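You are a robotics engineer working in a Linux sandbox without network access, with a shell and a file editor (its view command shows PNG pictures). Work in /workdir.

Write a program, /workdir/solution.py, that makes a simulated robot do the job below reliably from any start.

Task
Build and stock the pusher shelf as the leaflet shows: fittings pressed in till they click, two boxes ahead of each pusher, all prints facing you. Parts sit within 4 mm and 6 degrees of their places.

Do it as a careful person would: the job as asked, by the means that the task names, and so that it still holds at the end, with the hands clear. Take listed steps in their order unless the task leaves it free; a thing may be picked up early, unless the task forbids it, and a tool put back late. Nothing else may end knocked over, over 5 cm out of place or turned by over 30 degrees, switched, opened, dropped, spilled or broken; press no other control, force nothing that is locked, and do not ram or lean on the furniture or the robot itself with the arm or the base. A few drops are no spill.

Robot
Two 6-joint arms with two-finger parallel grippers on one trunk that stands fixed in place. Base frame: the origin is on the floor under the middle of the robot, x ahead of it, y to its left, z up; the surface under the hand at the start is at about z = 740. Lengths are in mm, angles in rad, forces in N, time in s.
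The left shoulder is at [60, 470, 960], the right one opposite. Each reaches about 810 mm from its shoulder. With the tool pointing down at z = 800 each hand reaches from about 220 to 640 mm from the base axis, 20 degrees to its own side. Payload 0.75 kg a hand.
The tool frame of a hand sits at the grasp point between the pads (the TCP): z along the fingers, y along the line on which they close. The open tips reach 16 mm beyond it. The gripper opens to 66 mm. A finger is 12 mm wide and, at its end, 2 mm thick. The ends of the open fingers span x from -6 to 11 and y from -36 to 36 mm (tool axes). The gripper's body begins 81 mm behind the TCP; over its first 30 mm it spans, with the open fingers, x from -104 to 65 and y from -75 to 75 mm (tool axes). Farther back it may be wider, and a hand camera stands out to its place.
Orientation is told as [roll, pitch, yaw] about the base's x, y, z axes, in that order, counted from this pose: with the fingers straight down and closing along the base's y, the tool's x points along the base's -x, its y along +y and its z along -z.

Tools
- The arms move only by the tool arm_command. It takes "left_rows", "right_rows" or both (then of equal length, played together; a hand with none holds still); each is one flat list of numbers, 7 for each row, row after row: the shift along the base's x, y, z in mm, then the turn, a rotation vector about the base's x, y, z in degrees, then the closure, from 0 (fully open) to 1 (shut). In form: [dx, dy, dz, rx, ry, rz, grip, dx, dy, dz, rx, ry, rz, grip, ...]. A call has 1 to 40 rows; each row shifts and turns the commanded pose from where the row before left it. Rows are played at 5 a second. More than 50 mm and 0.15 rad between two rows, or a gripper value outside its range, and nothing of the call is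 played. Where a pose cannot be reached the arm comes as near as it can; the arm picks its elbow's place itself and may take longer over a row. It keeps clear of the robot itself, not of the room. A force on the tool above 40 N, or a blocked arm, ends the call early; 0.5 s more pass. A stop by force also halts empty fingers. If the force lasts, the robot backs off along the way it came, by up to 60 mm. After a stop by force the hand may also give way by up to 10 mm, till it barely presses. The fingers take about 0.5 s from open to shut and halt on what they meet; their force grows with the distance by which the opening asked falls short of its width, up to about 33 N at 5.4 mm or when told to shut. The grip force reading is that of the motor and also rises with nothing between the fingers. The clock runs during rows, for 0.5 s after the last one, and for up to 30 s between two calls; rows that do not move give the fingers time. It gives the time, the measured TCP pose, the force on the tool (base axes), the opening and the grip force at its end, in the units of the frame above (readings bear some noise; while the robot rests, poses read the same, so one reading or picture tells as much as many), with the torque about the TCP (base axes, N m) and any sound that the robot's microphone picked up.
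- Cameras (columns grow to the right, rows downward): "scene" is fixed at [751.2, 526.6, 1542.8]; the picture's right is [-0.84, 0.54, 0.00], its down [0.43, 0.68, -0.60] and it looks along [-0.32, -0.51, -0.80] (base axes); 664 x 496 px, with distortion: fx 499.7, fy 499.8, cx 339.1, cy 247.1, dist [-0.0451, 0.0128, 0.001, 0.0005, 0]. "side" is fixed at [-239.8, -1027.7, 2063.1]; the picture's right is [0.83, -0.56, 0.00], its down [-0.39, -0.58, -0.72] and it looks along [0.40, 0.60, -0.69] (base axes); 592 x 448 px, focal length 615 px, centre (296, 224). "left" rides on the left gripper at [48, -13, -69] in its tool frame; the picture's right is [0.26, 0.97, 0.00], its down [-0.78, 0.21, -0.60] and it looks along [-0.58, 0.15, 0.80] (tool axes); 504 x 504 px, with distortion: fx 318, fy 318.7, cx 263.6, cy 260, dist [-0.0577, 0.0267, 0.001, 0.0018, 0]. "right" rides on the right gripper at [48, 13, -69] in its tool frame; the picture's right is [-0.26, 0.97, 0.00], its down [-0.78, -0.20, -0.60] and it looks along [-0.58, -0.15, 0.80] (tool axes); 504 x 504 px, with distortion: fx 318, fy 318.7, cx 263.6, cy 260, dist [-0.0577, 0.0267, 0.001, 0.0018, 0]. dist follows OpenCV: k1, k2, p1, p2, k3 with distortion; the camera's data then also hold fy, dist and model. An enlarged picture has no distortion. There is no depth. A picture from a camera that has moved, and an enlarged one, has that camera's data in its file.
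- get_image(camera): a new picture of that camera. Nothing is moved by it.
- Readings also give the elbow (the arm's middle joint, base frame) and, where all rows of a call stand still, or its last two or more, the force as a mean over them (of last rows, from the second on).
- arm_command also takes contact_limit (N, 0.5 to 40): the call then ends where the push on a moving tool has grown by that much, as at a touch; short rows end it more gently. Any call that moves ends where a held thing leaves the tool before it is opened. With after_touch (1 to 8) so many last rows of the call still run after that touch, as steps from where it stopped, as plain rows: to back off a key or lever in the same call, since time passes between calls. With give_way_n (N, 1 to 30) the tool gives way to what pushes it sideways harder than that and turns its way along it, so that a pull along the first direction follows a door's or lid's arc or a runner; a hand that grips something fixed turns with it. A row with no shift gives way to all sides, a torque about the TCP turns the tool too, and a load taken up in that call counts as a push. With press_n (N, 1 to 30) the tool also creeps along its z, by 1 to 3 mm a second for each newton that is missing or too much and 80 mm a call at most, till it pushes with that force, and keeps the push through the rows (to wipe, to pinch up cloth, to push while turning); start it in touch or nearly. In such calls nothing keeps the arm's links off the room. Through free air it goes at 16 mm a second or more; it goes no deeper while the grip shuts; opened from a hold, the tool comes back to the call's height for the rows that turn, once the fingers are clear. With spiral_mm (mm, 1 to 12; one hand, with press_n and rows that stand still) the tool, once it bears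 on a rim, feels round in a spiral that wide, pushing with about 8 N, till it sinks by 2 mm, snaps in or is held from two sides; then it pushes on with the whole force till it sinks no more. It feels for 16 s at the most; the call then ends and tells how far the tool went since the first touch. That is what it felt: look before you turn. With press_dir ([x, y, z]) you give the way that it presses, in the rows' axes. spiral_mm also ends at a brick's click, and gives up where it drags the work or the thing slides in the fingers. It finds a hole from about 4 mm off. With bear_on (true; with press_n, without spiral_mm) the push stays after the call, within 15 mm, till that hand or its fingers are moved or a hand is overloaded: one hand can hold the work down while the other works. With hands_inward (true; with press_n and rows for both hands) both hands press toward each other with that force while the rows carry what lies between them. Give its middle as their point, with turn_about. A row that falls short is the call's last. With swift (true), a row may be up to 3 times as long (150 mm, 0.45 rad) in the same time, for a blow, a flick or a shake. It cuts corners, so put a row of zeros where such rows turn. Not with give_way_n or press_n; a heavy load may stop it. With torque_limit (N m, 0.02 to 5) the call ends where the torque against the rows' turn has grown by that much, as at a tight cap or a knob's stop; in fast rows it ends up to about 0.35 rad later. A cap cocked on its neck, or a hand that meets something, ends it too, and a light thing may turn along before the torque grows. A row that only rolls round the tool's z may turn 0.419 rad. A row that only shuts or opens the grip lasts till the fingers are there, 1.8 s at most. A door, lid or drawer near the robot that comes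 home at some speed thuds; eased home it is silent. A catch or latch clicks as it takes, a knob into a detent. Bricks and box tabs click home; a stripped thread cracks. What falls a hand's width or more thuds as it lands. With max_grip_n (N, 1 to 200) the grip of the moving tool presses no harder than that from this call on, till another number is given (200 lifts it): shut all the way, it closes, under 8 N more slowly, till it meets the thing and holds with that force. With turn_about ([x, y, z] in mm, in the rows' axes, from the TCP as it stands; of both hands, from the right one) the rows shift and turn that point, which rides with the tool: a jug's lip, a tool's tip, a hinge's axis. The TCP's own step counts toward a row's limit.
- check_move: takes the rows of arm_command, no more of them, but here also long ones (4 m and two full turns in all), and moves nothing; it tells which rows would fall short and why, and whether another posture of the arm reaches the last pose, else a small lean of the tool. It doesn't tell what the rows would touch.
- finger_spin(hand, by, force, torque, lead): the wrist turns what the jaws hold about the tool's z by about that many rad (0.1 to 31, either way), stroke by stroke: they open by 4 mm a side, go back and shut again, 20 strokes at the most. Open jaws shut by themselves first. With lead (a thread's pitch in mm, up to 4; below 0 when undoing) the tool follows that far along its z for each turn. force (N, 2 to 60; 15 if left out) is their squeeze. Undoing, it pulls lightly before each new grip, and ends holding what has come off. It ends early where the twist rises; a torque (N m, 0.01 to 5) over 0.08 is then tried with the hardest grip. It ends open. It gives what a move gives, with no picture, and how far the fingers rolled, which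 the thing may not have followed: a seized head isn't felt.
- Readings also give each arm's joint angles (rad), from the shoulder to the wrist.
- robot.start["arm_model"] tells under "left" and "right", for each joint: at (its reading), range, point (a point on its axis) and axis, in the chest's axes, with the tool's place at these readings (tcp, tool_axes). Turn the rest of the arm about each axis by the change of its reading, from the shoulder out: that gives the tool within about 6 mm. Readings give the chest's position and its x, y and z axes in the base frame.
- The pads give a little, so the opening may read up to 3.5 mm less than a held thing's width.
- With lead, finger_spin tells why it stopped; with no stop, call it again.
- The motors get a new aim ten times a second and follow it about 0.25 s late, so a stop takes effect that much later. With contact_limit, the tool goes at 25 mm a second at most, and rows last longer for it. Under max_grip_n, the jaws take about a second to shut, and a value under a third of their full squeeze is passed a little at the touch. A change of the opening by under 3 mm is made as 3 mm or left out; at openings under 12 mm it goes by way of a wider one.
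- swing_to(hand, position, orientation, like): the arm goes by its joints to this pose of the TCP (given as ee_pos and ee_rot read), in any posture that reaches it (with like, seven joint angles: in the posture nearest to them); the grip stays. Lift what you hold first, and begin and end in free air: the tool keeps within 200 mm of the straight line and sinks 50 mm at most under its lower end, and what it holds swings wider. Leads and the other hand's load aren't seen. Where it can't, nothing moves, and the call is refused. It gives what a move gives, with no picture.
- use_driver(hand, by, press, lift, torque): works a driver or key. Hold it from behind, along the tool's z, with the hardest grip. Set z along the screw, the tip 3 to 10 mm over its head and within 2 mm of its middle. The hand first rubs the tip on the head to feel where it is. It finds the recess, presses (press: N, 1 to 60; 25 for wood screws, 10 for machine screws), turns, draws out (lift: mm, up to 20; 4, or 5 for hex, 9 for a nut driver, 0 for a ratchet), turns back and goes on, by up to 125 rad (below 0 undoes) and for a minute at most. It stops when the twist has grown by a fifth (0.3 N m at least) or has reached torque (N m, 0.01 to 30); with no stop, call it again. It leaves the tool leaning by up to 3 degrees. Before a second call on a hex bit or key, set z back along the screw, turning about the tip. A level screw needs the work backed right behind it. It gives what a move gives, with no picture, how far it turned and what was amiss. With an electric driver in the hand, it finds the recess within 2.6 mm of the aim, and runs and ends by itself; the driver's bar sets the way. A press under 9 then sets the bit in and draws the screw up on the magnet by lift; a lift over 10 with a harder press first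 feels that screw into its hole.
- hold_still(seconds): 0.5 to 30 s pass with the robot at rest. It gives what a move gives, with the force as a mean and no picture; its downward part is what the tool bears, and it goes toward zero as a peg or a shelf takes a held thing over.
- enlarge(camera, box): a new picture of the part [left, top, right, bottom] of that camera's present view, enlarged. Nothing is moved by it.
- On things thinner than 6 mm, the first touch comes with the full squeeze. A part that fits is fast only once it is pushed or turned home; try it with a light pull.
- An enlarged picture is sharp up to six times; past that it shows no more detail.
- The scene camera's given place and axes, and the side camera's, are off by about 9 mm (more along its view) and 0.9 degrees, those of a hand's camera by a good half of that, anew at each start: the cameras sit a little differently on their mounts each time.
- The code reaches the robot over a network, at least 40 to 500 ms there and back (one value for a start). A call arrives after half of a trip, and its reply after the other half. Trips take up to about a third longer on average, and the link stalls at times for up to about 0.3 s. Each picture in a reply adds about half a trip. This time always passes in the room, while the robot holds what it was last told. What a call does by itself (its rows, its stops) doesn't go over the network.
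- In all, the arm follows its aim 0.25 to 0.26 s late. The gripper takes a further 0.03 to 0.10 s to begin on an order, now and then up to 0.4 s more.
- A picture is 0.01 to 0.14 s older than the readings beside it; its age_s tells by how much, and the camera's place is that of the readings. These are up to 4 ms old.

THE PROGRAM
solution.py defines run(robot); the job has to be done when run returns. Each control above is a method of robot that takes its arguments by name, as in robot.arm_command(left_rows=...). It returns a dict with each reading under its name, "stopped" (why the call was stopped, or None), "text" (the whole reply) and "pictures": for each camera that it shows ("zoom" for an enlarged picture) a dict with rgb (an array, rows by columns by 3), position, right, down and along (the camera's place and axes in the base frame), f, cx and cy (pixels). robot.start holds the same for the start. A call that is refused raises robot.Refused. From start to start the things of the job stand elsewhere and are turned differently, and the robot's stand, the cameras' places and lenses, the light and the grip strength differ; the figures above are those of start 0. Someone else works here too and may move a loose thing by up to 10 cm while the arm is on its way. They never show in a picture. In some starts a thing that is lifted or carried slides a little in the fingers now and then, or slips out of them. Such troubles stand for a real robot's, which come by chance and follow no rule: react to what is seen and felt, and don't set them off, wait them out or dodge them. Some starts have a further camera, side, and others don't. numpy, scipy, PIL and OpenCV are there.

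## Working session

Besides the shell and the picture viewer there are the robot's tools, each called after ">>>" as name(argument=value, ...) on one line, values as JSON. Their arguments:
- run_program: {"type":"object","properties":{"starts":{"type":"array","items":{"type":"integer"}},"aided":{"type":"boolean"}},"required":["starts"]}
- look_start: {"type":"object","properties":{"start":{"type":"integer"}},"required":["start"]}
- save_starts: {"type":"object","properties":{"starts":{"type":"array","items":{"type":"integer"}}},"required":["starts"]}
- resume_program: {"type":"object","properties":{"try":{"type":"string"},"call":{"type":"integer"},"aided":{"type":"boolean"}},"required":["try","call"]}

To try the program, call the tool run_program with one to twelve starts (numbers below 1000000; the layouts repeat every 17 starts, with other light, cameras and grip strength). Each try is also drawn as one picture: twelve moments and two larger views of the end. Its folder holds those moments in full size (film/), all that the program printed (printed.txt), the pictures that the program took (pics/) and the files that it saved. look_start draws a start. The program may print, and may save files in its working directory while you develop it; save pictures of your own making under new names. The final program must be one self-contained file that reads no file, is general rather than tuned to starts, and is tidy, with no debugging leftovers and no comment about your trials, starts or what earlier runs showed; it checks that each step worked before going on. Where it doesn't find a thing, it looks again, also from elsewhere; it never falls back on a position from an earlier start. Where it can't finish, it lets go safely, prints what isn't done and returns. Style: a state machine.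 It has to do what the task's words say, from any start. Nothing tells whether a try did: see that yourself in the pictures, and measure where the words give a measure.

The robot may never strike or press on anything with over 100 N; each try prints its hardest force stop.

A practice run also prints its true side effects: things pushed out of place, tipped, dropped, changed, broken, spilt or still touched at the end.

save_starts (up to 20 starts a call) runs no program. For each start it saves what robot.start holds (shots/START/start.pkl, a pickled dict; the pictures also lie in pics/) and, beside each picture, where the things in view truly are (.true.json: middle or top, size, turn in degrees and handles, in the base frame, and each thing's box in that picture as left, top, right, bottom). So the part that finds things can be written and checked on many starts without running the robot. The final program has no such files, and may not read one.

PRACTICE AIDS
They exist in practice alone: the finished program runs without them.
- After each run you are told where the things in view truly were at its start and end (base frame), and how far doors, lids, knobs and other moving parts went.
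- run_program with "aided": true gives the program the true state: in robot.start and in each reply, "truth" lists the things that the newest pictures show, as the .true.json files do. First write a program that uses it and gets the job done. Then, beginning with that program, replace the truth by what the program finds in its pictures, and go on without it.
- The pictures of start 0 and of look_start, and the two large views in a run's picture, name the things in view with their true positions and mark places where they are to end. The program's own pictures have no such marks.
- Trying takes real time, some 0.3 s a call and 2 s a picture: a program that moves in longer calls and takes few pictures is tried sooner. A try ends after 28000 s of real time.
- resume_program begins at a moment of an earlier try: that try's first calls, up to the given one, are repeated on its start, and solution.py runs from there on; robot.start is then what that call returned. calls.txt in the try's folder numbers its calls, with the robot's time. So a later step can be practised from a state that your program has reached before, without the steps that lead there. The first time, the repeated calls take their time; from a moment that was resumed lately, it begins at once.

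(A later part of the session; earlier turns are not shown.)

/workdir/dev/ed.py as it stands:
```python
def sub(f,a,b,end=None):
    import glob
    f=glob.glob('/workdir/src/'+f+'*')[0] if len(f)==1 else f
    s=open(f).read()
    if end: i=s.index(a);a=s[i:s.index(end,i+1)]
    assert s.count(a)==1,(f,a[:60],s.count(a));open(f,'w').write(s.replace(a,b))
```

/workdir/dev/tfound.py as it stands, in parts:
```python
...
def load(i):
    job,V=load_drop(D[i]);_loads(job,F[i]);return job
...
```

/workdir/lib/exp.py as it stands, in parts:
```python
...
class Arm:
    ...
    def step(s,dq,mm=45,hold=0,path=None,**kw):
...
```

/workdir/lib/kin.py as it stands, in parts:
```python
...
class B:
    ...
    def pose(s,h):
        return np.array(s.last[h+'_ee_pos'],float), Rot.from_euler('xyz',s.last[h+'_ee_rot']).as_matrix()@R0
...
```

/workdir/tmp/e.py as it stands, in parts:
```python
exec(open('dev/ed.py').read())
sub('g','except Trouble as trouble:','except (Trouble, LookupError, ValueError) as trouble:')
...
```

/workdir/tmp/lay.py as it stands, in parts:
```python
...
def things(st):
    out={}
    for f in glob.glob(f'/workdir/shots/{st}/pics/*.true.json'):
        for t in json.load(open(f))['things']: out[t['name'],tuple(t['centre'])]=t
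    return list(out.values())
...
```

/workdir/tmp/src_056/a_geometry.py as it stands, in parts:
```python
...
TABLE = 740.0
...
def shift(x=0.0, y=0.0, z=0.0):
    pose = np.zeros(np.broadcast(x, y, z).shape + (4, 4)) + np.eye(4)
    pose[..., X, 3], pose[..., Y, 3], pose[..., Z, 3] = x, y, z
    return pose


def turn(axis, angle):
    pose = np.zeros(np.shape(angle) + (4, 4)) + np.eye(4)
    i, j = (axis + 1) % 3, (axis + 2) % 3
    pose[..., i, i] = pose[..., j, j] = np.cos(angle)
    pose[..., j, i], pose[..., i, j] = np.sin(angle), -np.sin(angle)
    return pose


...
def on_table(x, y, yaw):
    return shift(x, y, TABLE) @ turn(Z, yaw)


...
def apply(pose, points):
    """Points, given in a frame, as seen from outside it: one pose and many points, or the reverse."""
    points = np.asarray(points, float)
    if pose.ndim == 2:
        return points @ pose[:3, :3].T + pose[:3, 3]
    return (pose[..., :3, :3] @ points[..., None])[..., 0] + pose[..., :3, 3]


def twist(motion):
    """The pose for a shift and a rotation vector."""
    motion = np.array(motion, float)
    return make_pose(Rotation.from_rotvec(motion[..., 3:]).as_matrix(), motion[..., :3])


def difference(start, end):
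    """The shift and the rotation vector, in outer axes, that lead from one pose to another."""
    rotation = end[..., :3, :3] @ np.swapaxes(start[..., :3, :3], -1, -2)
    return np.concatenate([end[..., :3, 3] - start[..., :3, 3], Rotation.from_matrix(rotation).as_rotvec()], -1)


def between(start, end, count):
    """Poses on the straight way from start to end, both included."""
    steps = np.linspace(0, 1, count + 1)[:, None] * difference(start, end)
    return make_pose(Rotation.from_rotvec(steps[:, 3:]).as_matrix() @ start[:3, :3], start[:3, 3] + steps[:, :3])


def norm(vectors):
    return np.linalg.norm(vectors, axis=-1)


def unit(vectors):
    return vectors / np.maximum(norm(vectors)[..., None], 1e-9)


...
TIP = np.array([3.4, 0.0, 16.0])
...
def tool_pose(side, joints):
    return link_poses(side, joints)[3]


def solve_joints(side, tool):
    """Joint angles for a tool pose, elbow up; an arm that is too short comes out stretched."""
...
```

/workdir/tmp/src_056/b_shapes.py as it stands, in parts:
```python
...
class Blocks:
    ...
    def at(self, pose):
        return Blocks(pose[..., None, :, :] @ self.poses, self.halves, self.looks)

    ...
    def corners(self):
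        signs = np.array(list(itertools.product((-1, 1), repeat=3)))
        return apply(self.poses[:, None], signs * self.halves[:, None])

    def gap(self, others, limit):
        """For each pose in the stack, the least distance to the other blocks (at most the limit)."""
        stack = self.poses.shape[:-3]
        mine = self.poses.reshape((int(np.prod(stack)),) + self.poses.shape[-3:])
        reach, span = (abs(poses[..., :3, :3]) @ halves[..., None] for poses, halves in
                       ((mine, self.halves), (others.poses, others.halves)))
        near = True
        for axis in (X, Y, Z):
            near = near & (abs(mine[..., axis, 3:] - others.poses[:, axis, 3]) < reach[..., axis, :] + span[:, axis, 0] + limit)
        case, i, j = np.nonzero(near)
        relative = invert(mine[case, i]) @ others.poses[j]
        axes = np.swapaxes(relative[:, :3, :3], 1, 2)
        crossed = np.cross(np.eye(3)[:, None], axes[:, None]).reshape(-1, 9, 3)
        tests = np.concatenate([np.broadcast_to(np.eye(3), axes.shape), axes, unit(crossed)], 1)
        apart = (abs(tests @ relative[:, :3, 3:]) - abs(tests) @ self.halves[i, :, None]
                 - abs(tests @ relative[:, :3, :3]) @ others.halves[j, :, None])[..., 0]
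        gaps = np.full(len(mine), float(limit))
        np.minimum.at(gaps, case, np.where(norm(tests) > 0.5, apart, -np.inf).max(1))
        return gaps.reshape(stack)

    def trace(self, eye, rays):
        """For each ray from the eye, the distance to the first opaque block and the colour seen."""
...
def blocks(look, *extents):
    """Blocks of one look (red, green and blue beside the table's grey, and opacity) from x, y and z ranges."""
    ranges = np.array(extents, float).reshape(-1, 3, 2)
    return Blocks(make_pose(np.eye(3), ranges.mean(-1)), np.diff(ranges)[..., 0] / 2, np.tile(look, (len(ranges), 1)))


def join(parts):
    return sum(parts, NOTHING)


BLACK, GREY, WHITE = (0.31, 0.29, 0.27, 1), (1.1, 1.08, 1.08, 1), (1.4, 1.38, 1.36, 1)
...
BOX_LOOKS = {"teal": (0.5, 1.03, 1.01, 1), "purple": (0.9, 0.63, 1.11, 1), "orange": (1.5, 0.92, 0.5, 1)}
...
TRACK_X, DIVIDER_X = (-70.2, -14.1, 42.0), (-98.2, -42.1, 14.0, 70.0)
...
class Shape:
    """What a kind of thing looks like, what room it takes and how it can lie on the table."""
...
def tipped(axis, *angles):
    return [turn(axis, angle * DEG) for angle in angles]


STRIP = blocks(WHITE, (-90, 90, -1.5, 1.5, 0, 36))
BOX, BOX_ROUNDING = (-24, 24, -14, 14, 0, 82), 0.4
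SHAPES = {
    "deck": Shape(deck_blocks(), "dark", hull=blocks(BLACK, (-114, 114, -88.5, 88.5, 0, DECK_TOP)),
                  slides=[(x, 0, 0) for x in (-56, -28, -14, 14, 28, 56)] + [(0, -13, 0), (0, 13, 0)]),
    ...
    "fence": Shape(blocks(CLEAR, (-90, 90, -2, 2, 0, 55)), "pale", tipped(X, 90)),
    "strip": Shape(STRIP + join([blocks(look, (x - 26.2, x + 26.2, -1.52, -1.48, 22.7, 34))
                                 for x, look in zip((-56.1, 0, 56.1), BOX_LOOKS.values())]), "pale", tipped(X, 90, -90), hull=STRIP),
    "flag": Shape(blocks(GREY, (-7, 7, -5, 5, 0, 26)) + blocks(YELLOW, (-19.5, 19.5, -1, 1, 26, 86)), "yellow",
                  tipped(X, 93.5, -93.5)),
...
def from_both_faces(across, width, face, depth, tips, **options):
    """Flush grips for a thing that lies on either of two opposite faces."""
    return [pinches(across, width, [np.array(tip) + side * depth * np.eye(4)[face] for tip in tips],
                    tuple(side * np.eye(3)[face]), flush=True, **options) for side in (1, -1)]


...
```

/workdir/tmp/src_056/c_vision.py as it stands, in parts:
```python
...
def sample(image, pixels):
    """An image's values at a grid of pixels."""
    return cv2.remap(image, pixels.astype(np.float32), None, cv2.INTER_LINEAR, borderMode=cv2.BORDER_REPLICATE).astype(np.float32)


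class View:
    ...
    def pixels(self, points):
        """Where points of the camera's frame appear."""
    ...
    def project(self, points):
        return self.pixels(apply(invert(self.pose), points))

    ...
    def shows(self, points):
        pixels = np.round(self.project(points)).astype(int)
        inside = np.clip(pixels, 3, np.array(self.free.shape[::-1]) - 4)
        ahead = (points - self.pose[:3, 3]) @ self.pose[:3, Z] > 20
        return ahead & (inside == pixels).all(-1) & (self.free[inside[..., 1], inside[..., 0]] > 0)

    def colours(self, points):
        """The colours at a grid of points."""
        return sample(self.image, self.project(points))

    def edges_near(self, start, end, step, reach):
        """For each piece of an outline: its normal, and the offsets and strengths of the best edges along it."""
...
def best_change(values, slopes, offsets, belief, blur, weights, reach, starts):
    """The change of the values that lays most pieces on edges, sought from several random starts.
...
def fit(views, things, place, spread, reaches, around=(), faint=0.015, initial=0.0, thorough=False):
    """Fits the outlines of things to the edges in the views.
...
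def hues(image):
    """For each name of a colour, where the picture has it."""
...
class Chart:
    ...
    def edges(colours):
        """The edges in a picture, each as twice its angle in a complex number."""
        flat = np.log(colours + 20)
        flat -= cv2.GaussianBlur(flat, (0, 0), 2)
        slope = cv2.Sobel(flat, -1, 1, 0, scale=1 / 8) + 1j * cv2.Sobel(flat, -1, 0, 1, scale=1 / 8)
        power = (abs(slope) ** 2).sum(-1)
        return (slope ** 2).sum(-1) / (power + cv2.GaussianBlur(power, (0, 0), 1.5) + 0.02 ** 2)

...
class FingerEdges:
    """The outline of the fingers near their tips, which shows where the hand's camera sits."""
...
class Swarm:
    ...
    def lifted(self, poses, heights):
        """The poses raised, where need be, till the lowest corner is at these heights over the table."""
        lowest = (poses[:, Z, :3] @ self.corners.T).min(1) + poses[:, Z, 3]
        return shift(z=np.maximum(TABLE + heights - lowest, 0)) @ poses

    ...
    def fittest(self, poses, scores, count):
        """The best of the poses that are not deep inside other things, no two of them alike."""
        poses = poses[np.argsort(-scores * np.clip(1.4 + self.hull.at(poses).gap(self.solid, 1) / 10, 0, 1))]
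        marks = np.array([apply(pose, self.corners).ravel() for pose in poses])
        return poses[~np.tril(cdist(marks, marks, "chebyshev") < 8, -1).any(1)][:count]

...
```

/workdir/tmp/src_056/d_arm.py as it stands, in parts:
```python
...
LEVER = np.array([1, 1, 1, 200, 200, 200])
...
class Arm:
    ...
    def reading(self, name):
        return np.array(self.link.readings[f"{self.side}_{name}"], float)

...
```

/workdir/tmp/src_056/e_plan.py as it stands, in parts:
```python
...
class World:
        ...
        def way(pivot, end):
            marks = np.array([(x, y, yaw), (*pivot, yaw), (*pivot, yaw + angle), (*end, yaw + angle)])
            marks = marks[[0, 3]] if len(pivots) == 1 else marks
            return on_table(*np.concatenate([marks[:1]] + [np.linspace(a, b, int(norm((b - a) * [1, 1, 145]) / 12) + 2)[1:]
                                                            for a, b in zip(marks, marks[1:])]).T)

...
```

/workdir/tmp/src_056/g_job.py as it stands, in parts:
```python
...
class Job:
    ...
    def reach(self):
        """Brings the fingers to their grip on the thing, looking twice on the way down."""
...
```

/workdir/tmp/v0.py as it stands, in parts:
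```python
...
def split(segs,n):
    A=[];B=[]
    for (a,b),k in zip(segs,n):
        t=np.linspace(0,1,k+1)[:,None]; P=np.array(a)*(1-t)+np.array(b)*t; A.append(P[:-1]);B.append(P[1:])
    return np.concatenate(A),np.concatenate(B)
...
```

```bash
cd /workdir; cat > dev/wrap.py <<'E'
"""wraps lines over 120 characters at the best place inside brackets; the syntax tree must stay the same"""
import tokenize,io,ast,glob
W=120
PRI={'for':0,'if':1,'else':1,'or':1.5,'and':1.6,'+':3,'-':3.2,'@':3.5,'*':4,'/':4.2,'&':3}
def once(s,skip):
    L=s.split('\n');toks=list(tokenize.generate_tokens(io.StringIO(s).readline))
    for ln,line in enumerate(L,1):
        if len(line)<=W or line in skip: continue
        stack=[];cands=[];prev=None
        for t in toks:
            if t.start[0]>ln: break
            if t.start[0]==ln and stack and prev and prev.end[0]==ln and t.type not in(tokenize.NL,tokenize.COMMENT) and prev.end[1]<t.start[1]:
                p=2 if prev.string==',' else PRI.get(t.string) if (t.type==tokenize.NAME or line[t.end[1]:t.end[1]+1]==' ') else None
                if p is not None:
                    ind=stack[-1];a=line[:prev.end[1]];b=' '*ind+line[t.start[1]:]
                    opened=len(stack)
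                    if len(a)<=W and len(b)<=W: cands.append((3*len(stack)+p+ind/25+abs(len(a)-100)/60,a,b,t.start[1]))
            if t.type==tokenize.OP and t.string in '([{': stack.append(t.end[1])
            elif t.type==tokenize.OP and t.string in ')]}': stack.pop()
            prev=t
        st=[]
        for t in toks:
            if t.start[0]>ln: break
            if t.type==tokenize.OP and t.string in '([{': st.append(t.start)
            elif t.type==tokenize.OP and t.string in ')]}': st.pop()
        cands=[c for c in cands if not any(r==ln and col>=c[3] for r,col in st)]
        if cands:
            _,a,b,_=min(cands);L[ln-1:ln]=[a,b];return '\n'.join(L)
        skip.add(line)
    return None
for f in sorted(glob.glob('/workdir/src/*.py')):
    s=s0=open(f).read();skip=set()
    while (n:=once(s,skip)): s=n
    assert ast.dump(ast.parse(s))==ast.dump(ast.parse(s0));open(f,'w').write(s)
    for i,l in enumerate(s.split('\n'),1):
        if len(l)>W: print(f[-12:],i,l)
E
python3 dev/wrap.py; diff -r tmp/src_056 src | grep '^>' | cut -c2-
```

```text
/c_vision.py 265     """Slides a thing on the table, or moves a propped one freely, until it fits the views, each of which may be a little off."""
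/c_vision.py 381     """Calibrates the joints, given about where the deck is and where it seems to be in several views; gives the deck."""
src/d_arm.py 126         """Moves through joint angles, leading each joint by its play; a free move also corrects the count of the aim."""
rc/e_plan.py 149         """Joint angles from which the hand's camera sees the target about as asked: these points, and a face not edge on."""
rc/e_plan.py 216         """For each family of grips, how well each one brings the thing to its seat; at the strip's there is least room."""
rc/e_plan.py 359                           for other, give, _, first in self.handovers(thing, BUILDER, self.good_grips(thing, picks[BUILDER], 40), [(12, middle)])]
rc/e_plan.py 392         """How far the builder has to reach for the far side of the deck; a lean of the tool helps only straight ahead."""
rc/e_plan.py 493         """Takes the topmost part that lies on others or stands in the way in: to its seat if it is due, or else aside."""
rc/f_eyes.py 168             least = LEAST_MERIT.get(thing.kind, 0.5) * 0.9 * 0.85 ** self.misses[thing.kind] if thing in strays else LEAST_MERIT.get(thing.kind, 0)
src/g_job.py 38                 state = self.recover if self.troubles < self.TROUBLES + 4 else self.report if state == self.give_up else self.give_up
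src/g_job.py 279             if arm.width < grip.width - 4 or abs(lead) > 28 * DEG or norm(tips - gripped) > 20 or TABLE + tips[Z] > floor + 4.5:
src/g_job.py 351         """Puts an arm's camera where it sees, past the other arm, the foot of a thing that is about to take these poses."""
src/g_job.py 415         thing, step, target, arm, deck = self.plan.thing, self.plan.step, self.plan.legs[0].target, self.builder, self.world.deck
src/g_job.py 454         """Pushes the pusher back with the box, and lowers the box behind the fence; if it lands on a divider, tries beside."""
             near = near & (abs(mine[..., axis, 3:] - others.poses[:, axis, 3]) < reach[..., axis, :]
                            + span[:, axis, 0] + limit)
             colours += (depths[clear] < depths[block, ray])[:,
                                                             None] * opacity[clear] * (self.looks[clear, :3] - colours)
                               -end / np.cos(slant), -start / np.cos(slant))).at(shift(y=1 - side, z=TIP[Z])
                                                                                 @ turn(X, slant))
                                  for x, look in zip((-56.1, 0, 56.1), BOX_LOOKS.values())]), "pale",
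                    tipped(X, 90, -90), hull=STRIP),
     **{hue: Shape(blocks(look, BOX).grown(-BOX_ROUNDING), hue, tipped(X, 90, -90) + tipped(Y, 90, -90),
                   hull=blocks(look, BOX))
         heights, *flat = (np.sort(self.shape.hull.at(pose).corners()[..., Z])
                           for pose in (shift(z=-TABLE) @ self.pose, *self.shape.rests))
         shown = view.shows(first + eye) & view.shows(last + eye) & (norm(np.cross(unit(first), unit(last)))
                                                                     * view.focal[0] > 2)
                                            (X, 8.2, [-109.9], (-20, 5, 30)), (Y, 25.7, TRACK_X, [-75.6]),
                                            (Y, 9.5, TRACK_X, [83.8]))],
               *from_both_faces(Y, 3.5, X, 0, [(0, -65.2, 40, -8)]),
               *from_both_faces(Z, 9, X, 0, along_y(4.5, -15, 10, 35), merit=-8),
              *from_both_faces(X, 14, Y, 3, [(0, 0, 8, 0)]),
              *from_both_faces(Y, 2, X, -4, [(0, 0, 45, -4), (0, 0, 70, -4)])],
     return np.array([shift(short, -short, z) @ step.seat
                      for z in ({"track": 24, "flag": 30}.get(step.kind, 52), rim + 3, 0)])
     return cv2.remap(image, pixels.astype(np.float32), None, cv2.INTER_LINEAR,
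                      borderMode=cv2.BORDER_REPLICATE).astype(np.float32)
     FINGER_HULLS = ([(x, y, 16) for x in (-2, 8.5) for y in (0, 2)]
                     + [(x, y, -32) for x in (-19, 18) for y in (3.5, 23)],
         profile, free = (sample(image, grid).reshape(len(start), 7, len(offsets), -1)
                          for image in (self.image, self.free))
         signed = np.maximum(*((slope * way[:, None]).sum(-1)
                               for way in (unit(step), unit(tint) * (norm(tint) > 0.2)[:, None]))).clip(0)
     changes = np.random.default_rng(0).multivariate_normal(0 * values, scatter,
                                                            starts) * (np.arange(starts) > 1)[:, None]
         changes += np.linalg.solve(information,
                                    ((pull * (shares * errors).sum(-1)) @ slopes - values - changes)[..., None])[..., 0]
             normal, offsets, strengths = views[i].edges_near(*views[i].project(apply(things[j].pose, [start, end])),
                                                              step, reach)
             found.append(((moved * normal).sum(-1).T / 1e-3, offsets, strengths, blur, norm(step),
                           np.full(len(step), i * len(things) + j)))
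         belief, strict = (strengths ** 2 / (strengths ** 2 + least ** 2)
                           for least in (faint, np.maximum(faint, 0.12 * contrast[:, None])))
         change = best_change(values, slopes, offsets, strict if thorough else belief, blur, weights, reach, 48
                              if thorough else 1)
                 values = sample(hues(view.image)[hue].astype(np.float32),
                                 view.project(points)) if hue else self.edges(view.colours(points))
             for start, end, marks in ((outer, front_root, np.linspace(0.05, 1, 6)),
                                       (back_root, back, np.linspace(0, 0.95, 6)),
     return fit(list(widths), [FingerEdges(widths)], place, [4, 4, 4, 0.006, 0.006, 0.006],
                (50, 30, 20, 10, 6, 3, 3), faint=0.05)
             match = fit([plain], [slab], place, [25, 25, 20, 0.05, 0.05, 0.05], (30, 20, 12, 8, 5, 3),
                         faint=0.05, thorough=True)
         misses = np.array([(view.project(apply(slab.pose, corners)) - pixels).ravel() / 2
                            for view, pixels in seen.items()])
             field = np.pad(np.tanh((1 + blur) * cv2.GaussianBlur(edges, (0, 0), blur))[1:-1, 1:-1],
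                            ((1, 1), (1, 1), (0, 0)))
             start, end = (view.pixels((points @ local[:, :3, :3].swapaxes(1, 2)
                                        + local[:, None, :3, 3]).astype(np.float32)) for points in self.ends)
         poses = on_table(*random.normal(centre, 70, (count, 2)).T,
                          random.uniform(0, 2 * np.pi, count)) @ twist(tilts) @ rests
         flips = np.array([np.eye(4)] * 12 + [turn(axis, np.pi) for axis in (X, Y, Z)]
                          + tipped(length.argmax(), 90, -90))
             steps = random.normal(0, (*(2 + 6 * length), *(0.03 + 0.15 * length)),
                                   (len(parents), 6)) * random.uniform(0, blur, (len(parents), 1))
             poses = self.fittest(brood[np.arange(0, len(brood), self.BROOD) + scores.argmax(1)],
                                  scores.max(1), int(110 * blur ** 2))
             seen = view.shows(points).ravel() & ((scene + view.others).trace(view.pose[:3, 3],
                                                                              unit(rays))[0] > norm(rays) - 2)
         return body + self.load.thing.shape.hull.at(tool_pose(self.side, joints)
                                                     @ self.load.pose) if self.load else body
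         self.offsets = self.usual_offsets + (self.offsets
                                              - self.usual_offsets) * np.exp(-norm(path[-1] - self.joints) ** 2)
         path = solve_joints(self.side,
                             between(self.tool, goal, int(norm(difference(self.tool, goal) * LEVER) / stride) + 1))
                 used, wanted = ([1, 3, 4, 5],
                                 [0, 1, 2, 3]) if abs(error * weights)[Z] > 0.7 * tolerance else ([3, 4, 5], [0, 1, 3])
             if self.link.clicks > clicks or self.reading("contact_force")[Z] > limit - 2 or norm((self.tool
                                                                                                   - start)[:3, 3]) > 18:
         return join([thing.hull
                      for thing in self.things if thing not in (*left_out, *self.holders)]) + beyond + ROBOT_PLATE
         scores[fit_ones] = np.where(clear, 4 * np.sqrt(abs(gap)) + 20 * np.minimum(room[fit_ones], 0.3) - 7 * lean,
                                     UNFIT)
         tried = np.array(list(itertools.product((0, -15, 15, -30, 30, -50, 50), (0, -10, 10, -20, 20),
                                                 (0, -50, 50, 110), (0, -35, 35))))
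                    @ turn(X, rolls * DEG) @ turn(Y, -18 * DEG)
                    @ make_pose([[0, 0, 1], [1, 0, 0], [0, 1, 0]], (0, 0, 0)))
         costs = norm(tried
                      * [1, 1.3, 0.25, 0.6]) + 400 * np.maximum(0.35 - abs(unit(cameras[:, :3, 3] - target) @ face), 0)
         yaws = self.random.integers(0, 4, len(places)) * np.pi / 2 + self.random.choice([0, 0, 0, -0.3, 0.3, 0.75],
                                                                                         len(places))
         costs = (np.maximum(reaches, 540).sum(0) + 0.1 * norm(places - thing.pose[:2, 3])
                  + 1.5 * brink)[inside] - 3 * gaps
             for pose in self.spots(thing, thing.pose[Z, :3], self.obstacles(thing) + keep_out,
                                    (side, BUILDER if seats else side))[:400]:
                     score = min(score, max(self.best_grip(thing, seat, self.pick_scores(BUILDER, thing, pose, seat))[0]
                                            for seat in seats))
         joints = {side: solve_joints(side, (poses @ grip.pose)[:, None] @ shift(z=np.array([0, -70])))
                   for side, grip in grips.items()}
             if -0.5 < give.pose[:3, Z] @ take.pose[:3, Z] < 0.62 and norm(apply(give.pose, TIP)
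                                                                           - apply(take.pose, TIP)) > 25:
         plans = [Plan(score, thing, step, [Leg(HELPER, give, pose), Leg(BUILDER, take, target)])
                  for score, give, take, pose
         efforts = np.array([600 if self.best_pick(thing, thing.pose) < UNFIT / 2 else 50
                             if thing.kind == "track" else 110 for thing in loose])
             return on_table(*np.concatenate([marks[:1]] + [np.linspace(a, b,
                                                                        int(norm((b - a) * [1, 1, 145]) / 12) + 2)[1:]
         options = [(pivot, end) for pivot in pivots
                    for end in sorted(ends, key=lambda end: length(pivot, end))[:60 // len(pivots) + 2]]
             scores = 0.5 * self.rate(side, np.concatenate([shift(z=40) @ ways[:, :1], ways], 1),
                                      family.opening, obstacles)
             scores += 14 * counts / len(poses) + family.merit[usable] - askew / 8 + UNFIT * (counts < min(4,
                                                                                                           len(poses)))
             if bar is not thing and bar.moves < 2 and not bar.base and (bar.kind in BOX_LOOKS
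                                                                         or bar.hull.gap(thing.hull, 60) < 60):
         untidy = [thing
                   for thing in self.loose if thing.is_propped or not thing.base and thing.hull.gap(gangways, 11) < 10]
 TABLE_VIEWS = ((370, 60, -25, 78, 370, 0), (560, 60, -35, 62, 400, 0), (330, 330, 0, 80, 400, 0),
                (600, 340, 0, 68, 410, 0),
                            else shift(*thing.shape.hull.at(start).corners().mean((0, 1)))
                            for thing, start in zip(things, starts)])
         near = [thing for thing in self.world.things
                 if thing.kind != "leaflet" and not (thing.base and thing.kind in BOX_LOOKS)
                 and thing not in self.world.holders and thing.hull.gap(hulls, 80) < 80
                 and any(view.shows(thing.hull.corners()).any() for view in views)]
         return {thing: FIXED if thing.base and thing not in things else self.freedom(thing)
                 for thing in (*things, *near)}
         return {thing: 1.5 * self.freedom(thing),
                 **{rider: FIXED for rider in self.world.things if rider.base is thing}}
         guesses = [guess for guess in pose @ shift(*thing.shape.slides.T)
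                    if freedoms[thing][Z] or abs(guess - pose)[Z, 3] < 2]
                    candidates(chart, kind, SHAPES[kind].rests[:2 if kind == "divider" else None if toppled else 1],
                               2 * count + 2)]
         strays = [thing for kind in wanted if propped
                   for thing in Swarm(views, kind, world.things, world.random).search(region.mean(0), 14)]
                 world.things.append(thing if thing.kind in BOX_LOOKS or thing in strays
                                     else polished(chart.views, thing))
             if len(shown) > 1 and self.measure(shown, self.landmarks(shown, thing),
                                                NEAR)[thing] * (0.5 + likeness(shown, thing)) < SURE:
         found = [rival.pose for merit,
                  rival in candidates(chart, "slab" if base is world.deck else "stand", [np.eye(4)], 3) if merit > FOUND]
             return sum((view.shows(card)
                         & hues(view.image)["yellow"][tuple(view.project(card).astype(int).clip(0, 500).T[::-1])]).sum()
         guesses = [(share(settle(best_views(views, board, 5), board, reaches=(20, 12, 7, 4, 3))), board)
                    for board in boards]
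         return np.array(viewpoints) + self.world.random.normal(0, (25, 25, 15, 5, 15, 10),
                                                                np.shape(viewpoints)) * (self.troubles > 0)
         self.unread += [box
                         for box in things if box.kind in BOX_LOOKS and read_prints(views, box, self.world.things) < 0.5]
             arm.follow([solve_joints(arm.side,
                                      shift(560, 220 * SIGN[arm.side], 1050) @ turn(Y, -45 * DEG) @ TOOL_DOWN)])
             views = self.tour(self.varied(CLOSE_VIEWS), self.focus,
                               sorted(SIGN, key=lambda side: norm(SHOULDER[side][:2] - self.focus))[:1])
             joints = self.world.viewpoint(arm, box.middle, np.arctan2(normal[Y], normal[X]) / DEG + 180,
                                           55, 260, points=points)
                 arm.go_straight(pose @ shift(*tips[:2], floor + 1.5) @ turn(Z, lead)
                                 @ shift(*-gripped - (0, 0, TABLE)) @ grip.pose, 10.0)
             if (heights.mean() if thing.kind == "track"
                 else heights.max()) < ENTERED[thing.kind] and norm((seen - target)[:2, 3]) < 4.5:
             if step and len(self.plan.legs) == 1 and norm((world.on_deck(thing)
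                                                            - step.seat)[:3, 3]) < 40 and self.retries < 5:
             arm.send([(0, 0, -10, 0, 0, 0)] * int((thing.hull.corners()[..., Z].min() - TABLE) / 10 + 2),
                      contact_limit=6)
         print("Not done: " + ", ".join(step.name for step in self.todo) if self.todo
               else "The shelf is built and stocked.")
```

```bash
cd /workdir; rm dev/wrap.py; cp tmp/src_056/*.py src/; cat > tmp/tidy1.py <<'E'
exec(open('dev/ed.py').read())
# ---- b
sub('b','''        for axis in (X, Y, Z):
            near = near & (abs(mine[..., axis, 3:] - others.poses[:, axis, 3]) < reach[..., axis, :] + span[:, axis, 0] + limit)
''','''        for axis in (X, Y, Z):
            offsets = abs(mine[..., axis, 3:] - others.poses[:, axis, 3])
            near = near & (offsets < reach[..., axis, :] + span[:, axis, 0] + limit)
''')
sub('b','''            colours += (depths[clear] < depths[block, ray])[:, None] * opacity[clear] * (self.looks[clear, :3] - colours)
''','''            in_front = depths[clear] < depths[block, ray]
            colours += in_front[:, None] * opacity[clear] * (self.looks[clear, :3] - colours)
''')
sub('b','''-start / np.cos(slant))).at(shift(y=1 - side, z=TIP[Z]) @ turn(X, slant))
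''','''-start / np.cos(slant)))
               .at(shift(y=1 - side, z=TIP[Z]) @ turn(X, slant))
''')
sub('b','''STRIP = blocks(WHITE, (-90, 90, -1.5, 1.5, 0, 36))
''','''STRIP = blocks(WHITE, (-90, 90, -1.5, 1.5, 0, 36))
LABELS = join([blocks(look, (x - 26.2, x + 26.2, -1.52, -1.48, 22.7, 34))
               for x, look in zip((-56.1, 0, 56.1), BOX_LOOKS.values())])
''')
sub('b','''    "strip": Shape(STRIP + join(''','''    "strip": Shape(STRIP + LABELS, "pale", tipped(X, 90, -90), hull=STRIP),
''',end='''    "flag": Shape(''')
sub('b','''tipped(X, 90, -90) + tipped(Y, 90, -90), hull=blocks(look, BOX))
       for hue''','''tipped(X, 90, -90) + tipped(Y, 90, -90),
                  hull=blocks(look, BOX)) for hue''')
sub('b','''        heights, *flat = (np.sort(self.shape.hull.at(pose).corners()[..., Z]) for pose in (shift(z=-TABLE) @ self.pose, *self.shape.rests))
''','''        poses = (shift(z=-TABLE) @ self.pose, *self.shape.rests)
        heights, *flat = (np.sort(self.shape.hull.at(pose).corners()[..., Z]) for pose in poses)
''')
sub('b','''        shown = view.shows(first + eye) & view.shows(last + eye) & (norm(np.cross(unit(first), unit(last))) * view.focal[0] > 2)
''','''        length = norm(np.cross(unit(first), unit(last))) * view.focal[0]
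        shown = view.shows(first + eye) & view.shows(last + eye) & (length > 2)
''')
sub('b','''(X, 8.2, [-109.9], (-20, 5, 30)), (Y, 25.7, TRACK_X, [-75.6]), (Y, 9.5, TRACK_X, [83.8]))],''','''(X, 8.2, [-109.9], (-20, 5, 30)), (Y, 25.7, TRACK_X, [-75.6]),
                                           (Y, 9.5, TRACK_X, [83.8]))],''')
sub('b','''[(0, -65.2, 40, -8)]), *from_both_faces(Z, 9''','''[(0, -65.2, 40, -8)]),
              *from_both_faces(Z, 9''')
sub('b','''[(0, 0, 8, 0)]), *from_both_faces(Y, 2''','''[(0, 0, 8, 0)]),
             *from_both_faces(Y, 2''')
sub('b','''    return np.array([shift(short, -short, z) @ step.seat for z in ({"track": 24, "flag": 30}.get(step.kind, 52), rim + 3, 0)])
''','''    waiting = {"track": 24, "flag": 30}.get(step.kind, 52)
    return np.array([shift(short, -short, z) @ step.seat for z in (waiting, rim + 3, 0)])
''')
# ---- c
sub('c','''    return cv2.remap(image, pixels.astype(np.float32), None, cv2.INTER_LINEAR, borderMode=cv2.BORDER_REPLICATE).astype(np.float32)
''','''    values = cv2.remap(image, pixels.astype(np.float32), None, cv2.INTER_LINEAR, borderMode=cv2.BORDER_REPLICATE)
    return values.astype(np.float32)
''')
sub('c','''for y in (0, 2)] + [(x, y, -32)''','''for y in (0, 2)]
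                    + [(x, y, -32)''')
sub('c','''len(offsets), -1) for image in (self.image, self.free))''','''len(offsets), -1)
                         for image in (self.image, self.free))''')
sub('c','''        signed = np.maximum(*((slope * way[:, None]).sum(-1) for way in (unit(step), unit(tint) * (norm(tint) > 0.2)[:, None]))).clip(0)
''','''        ways = unit(step), unit(tint) * (norm(tint) > 0.2)[:, None]
        signed = np.maximum(*((slope * way[:, None]).sum(-1) for way in ways)).clip(0)
''')
sub('c','''    changes = np.random.default_rng(0).multivariate_normal(0 * values, scatter, starts) * (np.arange(starts) > 1)[:, None]
''','''    changes = np.random.default_rng(0).multivariate_normal(0 * values, scatter, starts)
    changes[:2] = 0
''')
sub('c','''        changes += np.linalg.solve(information, ((pull * (shares * errors).sum(-1)) @ slopes - values - changes)[..., None])[..., 0]
''','''        gradient = (pull * (shares * errors).sum(-1)) @ slopes - values - changes
        changes += np.linalg.solve(information, gradient[..., None])[..., 0]
''')
sub('c','''            normal, offsets, strengths = views[i].edges_near(*views[i].project(apply(things[j].pose, [start, end])), step, reach)
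''','''            pixels = views[i].project(apply(things[j].pose, [start, end]))
            normal, offsets, strengths = views[i].edges_near(*pixels, step, reach)
''')
sub('c','''            found.append(((moved * normal).sum(-1).T / 1e-3, offsets, strengths, blur, norm(step), np.full(len(step), i * len(things) + j)))
''','''            owner = np.full(len(step), i * len(things) + j)
            found.append(((moved * normal).sum(-1).T / 1e-3, offsets, strengths, blur, norm(step), owner))
''')
sub('c','''least ** 2) for least in (faint''','''least ** 2)
                          for least in (faint''')
sub('c','''        change = best_change(values, slopes, offsets, strict if thorough else belief, blur, weights, reach, 48 if thorough else 1)
''','''        trusted, starts = (strict, 48) if thorough else (belief, 1)
        change = best_change(values, slopes, offsets, trusted, blur, weights, reach, starts)
''')
sub('c','''                values = sample(hues(view.image)[hue].astype(np.float32), view.project(points)) if hue else self.edges(view.colours(points))
''','''                if hue:
                    values = sample(hues(view.image)[hue].astype(np.float32), view.project(points))
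                else:
                    values = self.edges(view.colours(points))
''')
sub('c','''    """Slides a thing on the table, or moves a propped one freely, until it fits the views, each of which may be a little off."""
''','''    """Slides a thing on the table, or moves a propped one freely, until it fits the views; each may be a little off."""
''')
sub('c','''np.linspace(0.05, 1, 6)), (back_root''','''np.linspace(0.05, 1, 6)),
                                      (back_root''')
sub('c','''    return fit(list(widths), [FingerEdges(widths)], place, [4, 4, 4, 0.006, 0.006, 0.006], (50, 30, 20, 10, 6, 3, 3), faint=0.05)
''','''    spread = [4, 4, 4, 0.006, 0.006, 0.006]
    return fit(list(widths), [FingerEdges(widths)], place, spread, (50, 30, 20, 10, 6, 3, 3), faint=0.05)
''')
sub('c','''            match = fit([plain], [slab], place, [25, 25, 20, 0.05, 0.05, 0.05], (30, 20, 12, 8, 5, 3), faint=0.05, thorough=True)
''','''            spread = [25, 25, 20, 0.05, 0.05, 0.05]
            match = fit([plain], [slab], place, spread, (30, 20, 12, 8, 5, 3), faint=0.05, thorough=True)
''')
sub('c','''"""Calibrates the joints, given about where the deck is and where it seems to be in several views; gives the deck."""''','''"""Calibrates the joints from about where the deck is and where it seems to be in each view; gives the deck."""''')
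sub('c',''' - pixels).ravel() / 2 for view, pixels''',''' - pixels).ravel() / 2
                           for view, pixels''')
sub('c','''            field = np.pad(np.tanh((1 + blur) * cv2.GaussianBlur(edges, (0, 0), blur))[1:-1, 1:-1], ((1, 1), (1, 1), (0, 0)))
''','''            field = np.tanh((1 + blur) * cv2.GaussianBlur(edges, (0, 0), blur))
            field[[0, -1]] = field[:, [0, -1]] = 0
''')
sub('c','''            start, end = (view.pixels((points @ local[:, :3, :3].swapaxes(1, 2) + local[:, None, :3, 3]).astype(np.float32)) for points in self.ends)
''','''            ends = (points @ local[:, :3, :3].swapaxes(1, 2) + local[:, None, :3, 3] for points in self.ends)
            start, end = (view.pixels(points.astype(np.float32)) for points in ends)
''')
sub('c','''        poses = on_table(*random.normal(centre, 70, (count, 2)).T, random.uniform(0, 2 * np.pi, count)) @ twist(tilts) @ rests
        return self.lifted(poses,''','''        places = on_table(*random.normal(centre, 70, (count, 2)).T, random.uniform(0, 2 * np.pi, count))
        return self.lifted(places @ twist(tilts) @ rests,''')
sub('c','''for axis in (X, Y, Z)] + tipped(length''','''for axis in (X, Y, Z)]
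                         + tipped(length''')
sub('c','''(len(parents), 6)) * random.uniform(0, blur, (len(parents), 1))
''','''(len(parents), 6))
            steps *= random.uniform(0, blur, (len(parents), 1))
''')
sub('c','''            poses = self.fittest(brood[np.arange(0, len(brood), self.BROOD) + scores.argmax(1)], scores.max(1), int(110 * blur ** 2))
''','''            heirs = brood[np.arange(0, len(brood), self.BROOD) + scores.argmax(1)]
            poses = self.fittest(heirs, scores.max(1), int(110 * blur ** 2))
''')
sub('c','''            seen = view.shows(points).ravel() & ((scene + view.others).trace(view.pose[:3, 3], unit(rays))[0] > norm(rays) - 2)
''','''            depths, _ = (scene + view.others).trace(view.pose[:3, 3], unit(rays))
            seen = view.shows(points).ravel() & (depths > norm(rays) - 2)
''')
# ---- d
sub('d','''        return body + self.load.thing.shape.hull.at(tool_pose(self.side, joints) @ self.load.pose) if self.load else body
''','''        if not self.load:
            return body
        return body + self.load.thing.shape.hull.at(tool_pose(self.side, joints) @ self.load.pose)
''')
sub('d','''"""Moves through joint angles, leading each joint by its play; a free move also corrects the count of the aim."""
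        self.offsets = self.usual_offsets + (self.offsets - self.usual_offsets) * np.exp(-norm(path[-1] - self.joints) ** 2)
''','''"""Moves through joint angles, leading each joint by its play; a free move also corrects the aim's count."""
        drift = (self.offsets - self.usual_offsets) * np.exp(-norm(path[-1] - self.joints) ** 2)
        self.offsets = self.usual_offsets + drift
''')
sub('d','''        path = solve_joints(self.side, between(self.tool, goal, int(norm(difference(self.tool, goal) * LEVER) / stride) + 1))
''','''        count = int(norm(difference(self.tool, goal) * LEVER) / stride) + 1
        path = solve_joints(self.side, between(self.tool, goal, count))
''')
sub('d','''                used, wanted = ([1, 3, 4, 5], [0, 1, 2, 3]) if abs(error * weights)[Z] > 0.7 * tolerance else ([3, 4, 5], [0, 1, 3])
''','''                with_height = abs(error * weights)[Z] > 0.7 * tolerance
                used, wanted = ([1, 3, 4, 5], [0, 1, 2, 3]) if with_height else ([3, 4, 5], [0, 1, 3])
''')
sub('d','''            if self.link.clicks > clicks or self.reading("contact_force")[Z] > limit - 2 or norm((self.tool - start)[:3, 3]) > 18:
''','''            force, way = self.reading("contact_force")[Z], norm((self.tool - start)[:3, 3])
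            if self.link.clicks > clicks or force > limit - 2 or way > 18:
''')
E
python3 tmp/tidy1.py; awk 'length($0)>120{print substr(FILENAME,5,1)":"FNR": "$0}' src/[a-d]*.py; sed -n 256,278p src/e_plan.py; grep -n "class Replayer" -A22 dev/lib.py
```

```text
        for side in SIGN:
            picks = self.pick_scores(side, thing, thing.pose)
            if max(map(np.max, picks)) < UNFIT / 2:
                continue
            tested = 0
            for pose in self.spots(thing, thing.pose[Z, :3], self.obstacles(thing) + keep_out, (side, BUILDER if seats else side))[:400]:
                score, grip = self.best_grip(thing, picks, self.pick_scores(side, thing, pose, picks))
                if seats and score > best.score:
                    score = min(score, max(self.best_grip(thing, seat, self.pick_scores(BUILDER, thing, pose, seat))[0] for seat in seats))
                if score > best.score:
                    best = Plan(score, thing, None, [Leg(side, grip, pose)])
                tested += best.score > UNFIT / 2
                if tested > 50:
                    break
        return best

    def plan_put_down(self, arm):
        """Gets rid of what an arm holds: back into the stand, or onto a free place."""
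        thing, grip, _ = arm.load
        obstacles = self.obstacles(thing)
        slots = [self.stand.pose @ IN_STAND[thing.kind]] if thing.kind in IN_STAND else []
        for poses in (slots, self.spots(thing, -grip.pose[:3, Z], obstacles, [arm.side])):
            tools = np.array(poses).reshape(-1, 1, 4, 4) @ grip.pose
104:class Replayer:
105-    """plays the logged replies back, from a call number on"""
106-    Refused=ZeroDivisionError
107-    def __init__(s,run,n=None):
108-        s.C=calls(run);s.n0=s.C[0][1].get('n',0);s.n=s.n0 if n is None else n;s.start=first_start(run);s.t=0
109-    def readings(s):
110-        rd={}
111-        for c in s.C[:s.n-s.n0+1]: rd.update(c[2])
112-        return rd
113-    def __getattr__(s,name):
114-        def f(**kw):
115-            s.n+=1
116-            if s.n-s.n0>=len(s.C): raise StopIteration
117-            c=s.C[s.n-s.n0]
118-            if c[0]!=name: raise StopIteration(f'diverged at {s.n}: {name} vs {c[0]}')
119-            return c[2]
120-        return f
121-def job_at(run,n,name=None):
122-    """job as it was at the start of the last state begun at or before call n; returns job, state"""
123-    S=[s for s in states(run) if s[0]<=n and (name is None or s[1]==name)][-1];R=Replayer(run,S[0]);job=Job(R);job.link.readings.update(R.readings());_loads(job,S[2]);_LOG[1]=R
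124-    return job,getattr(job,S[1])
125-def load_sv(st):
126-    V,K=pickle.load(open(f'/workdir/tmp/sv{st}.pkl','rb'));L=[]
```

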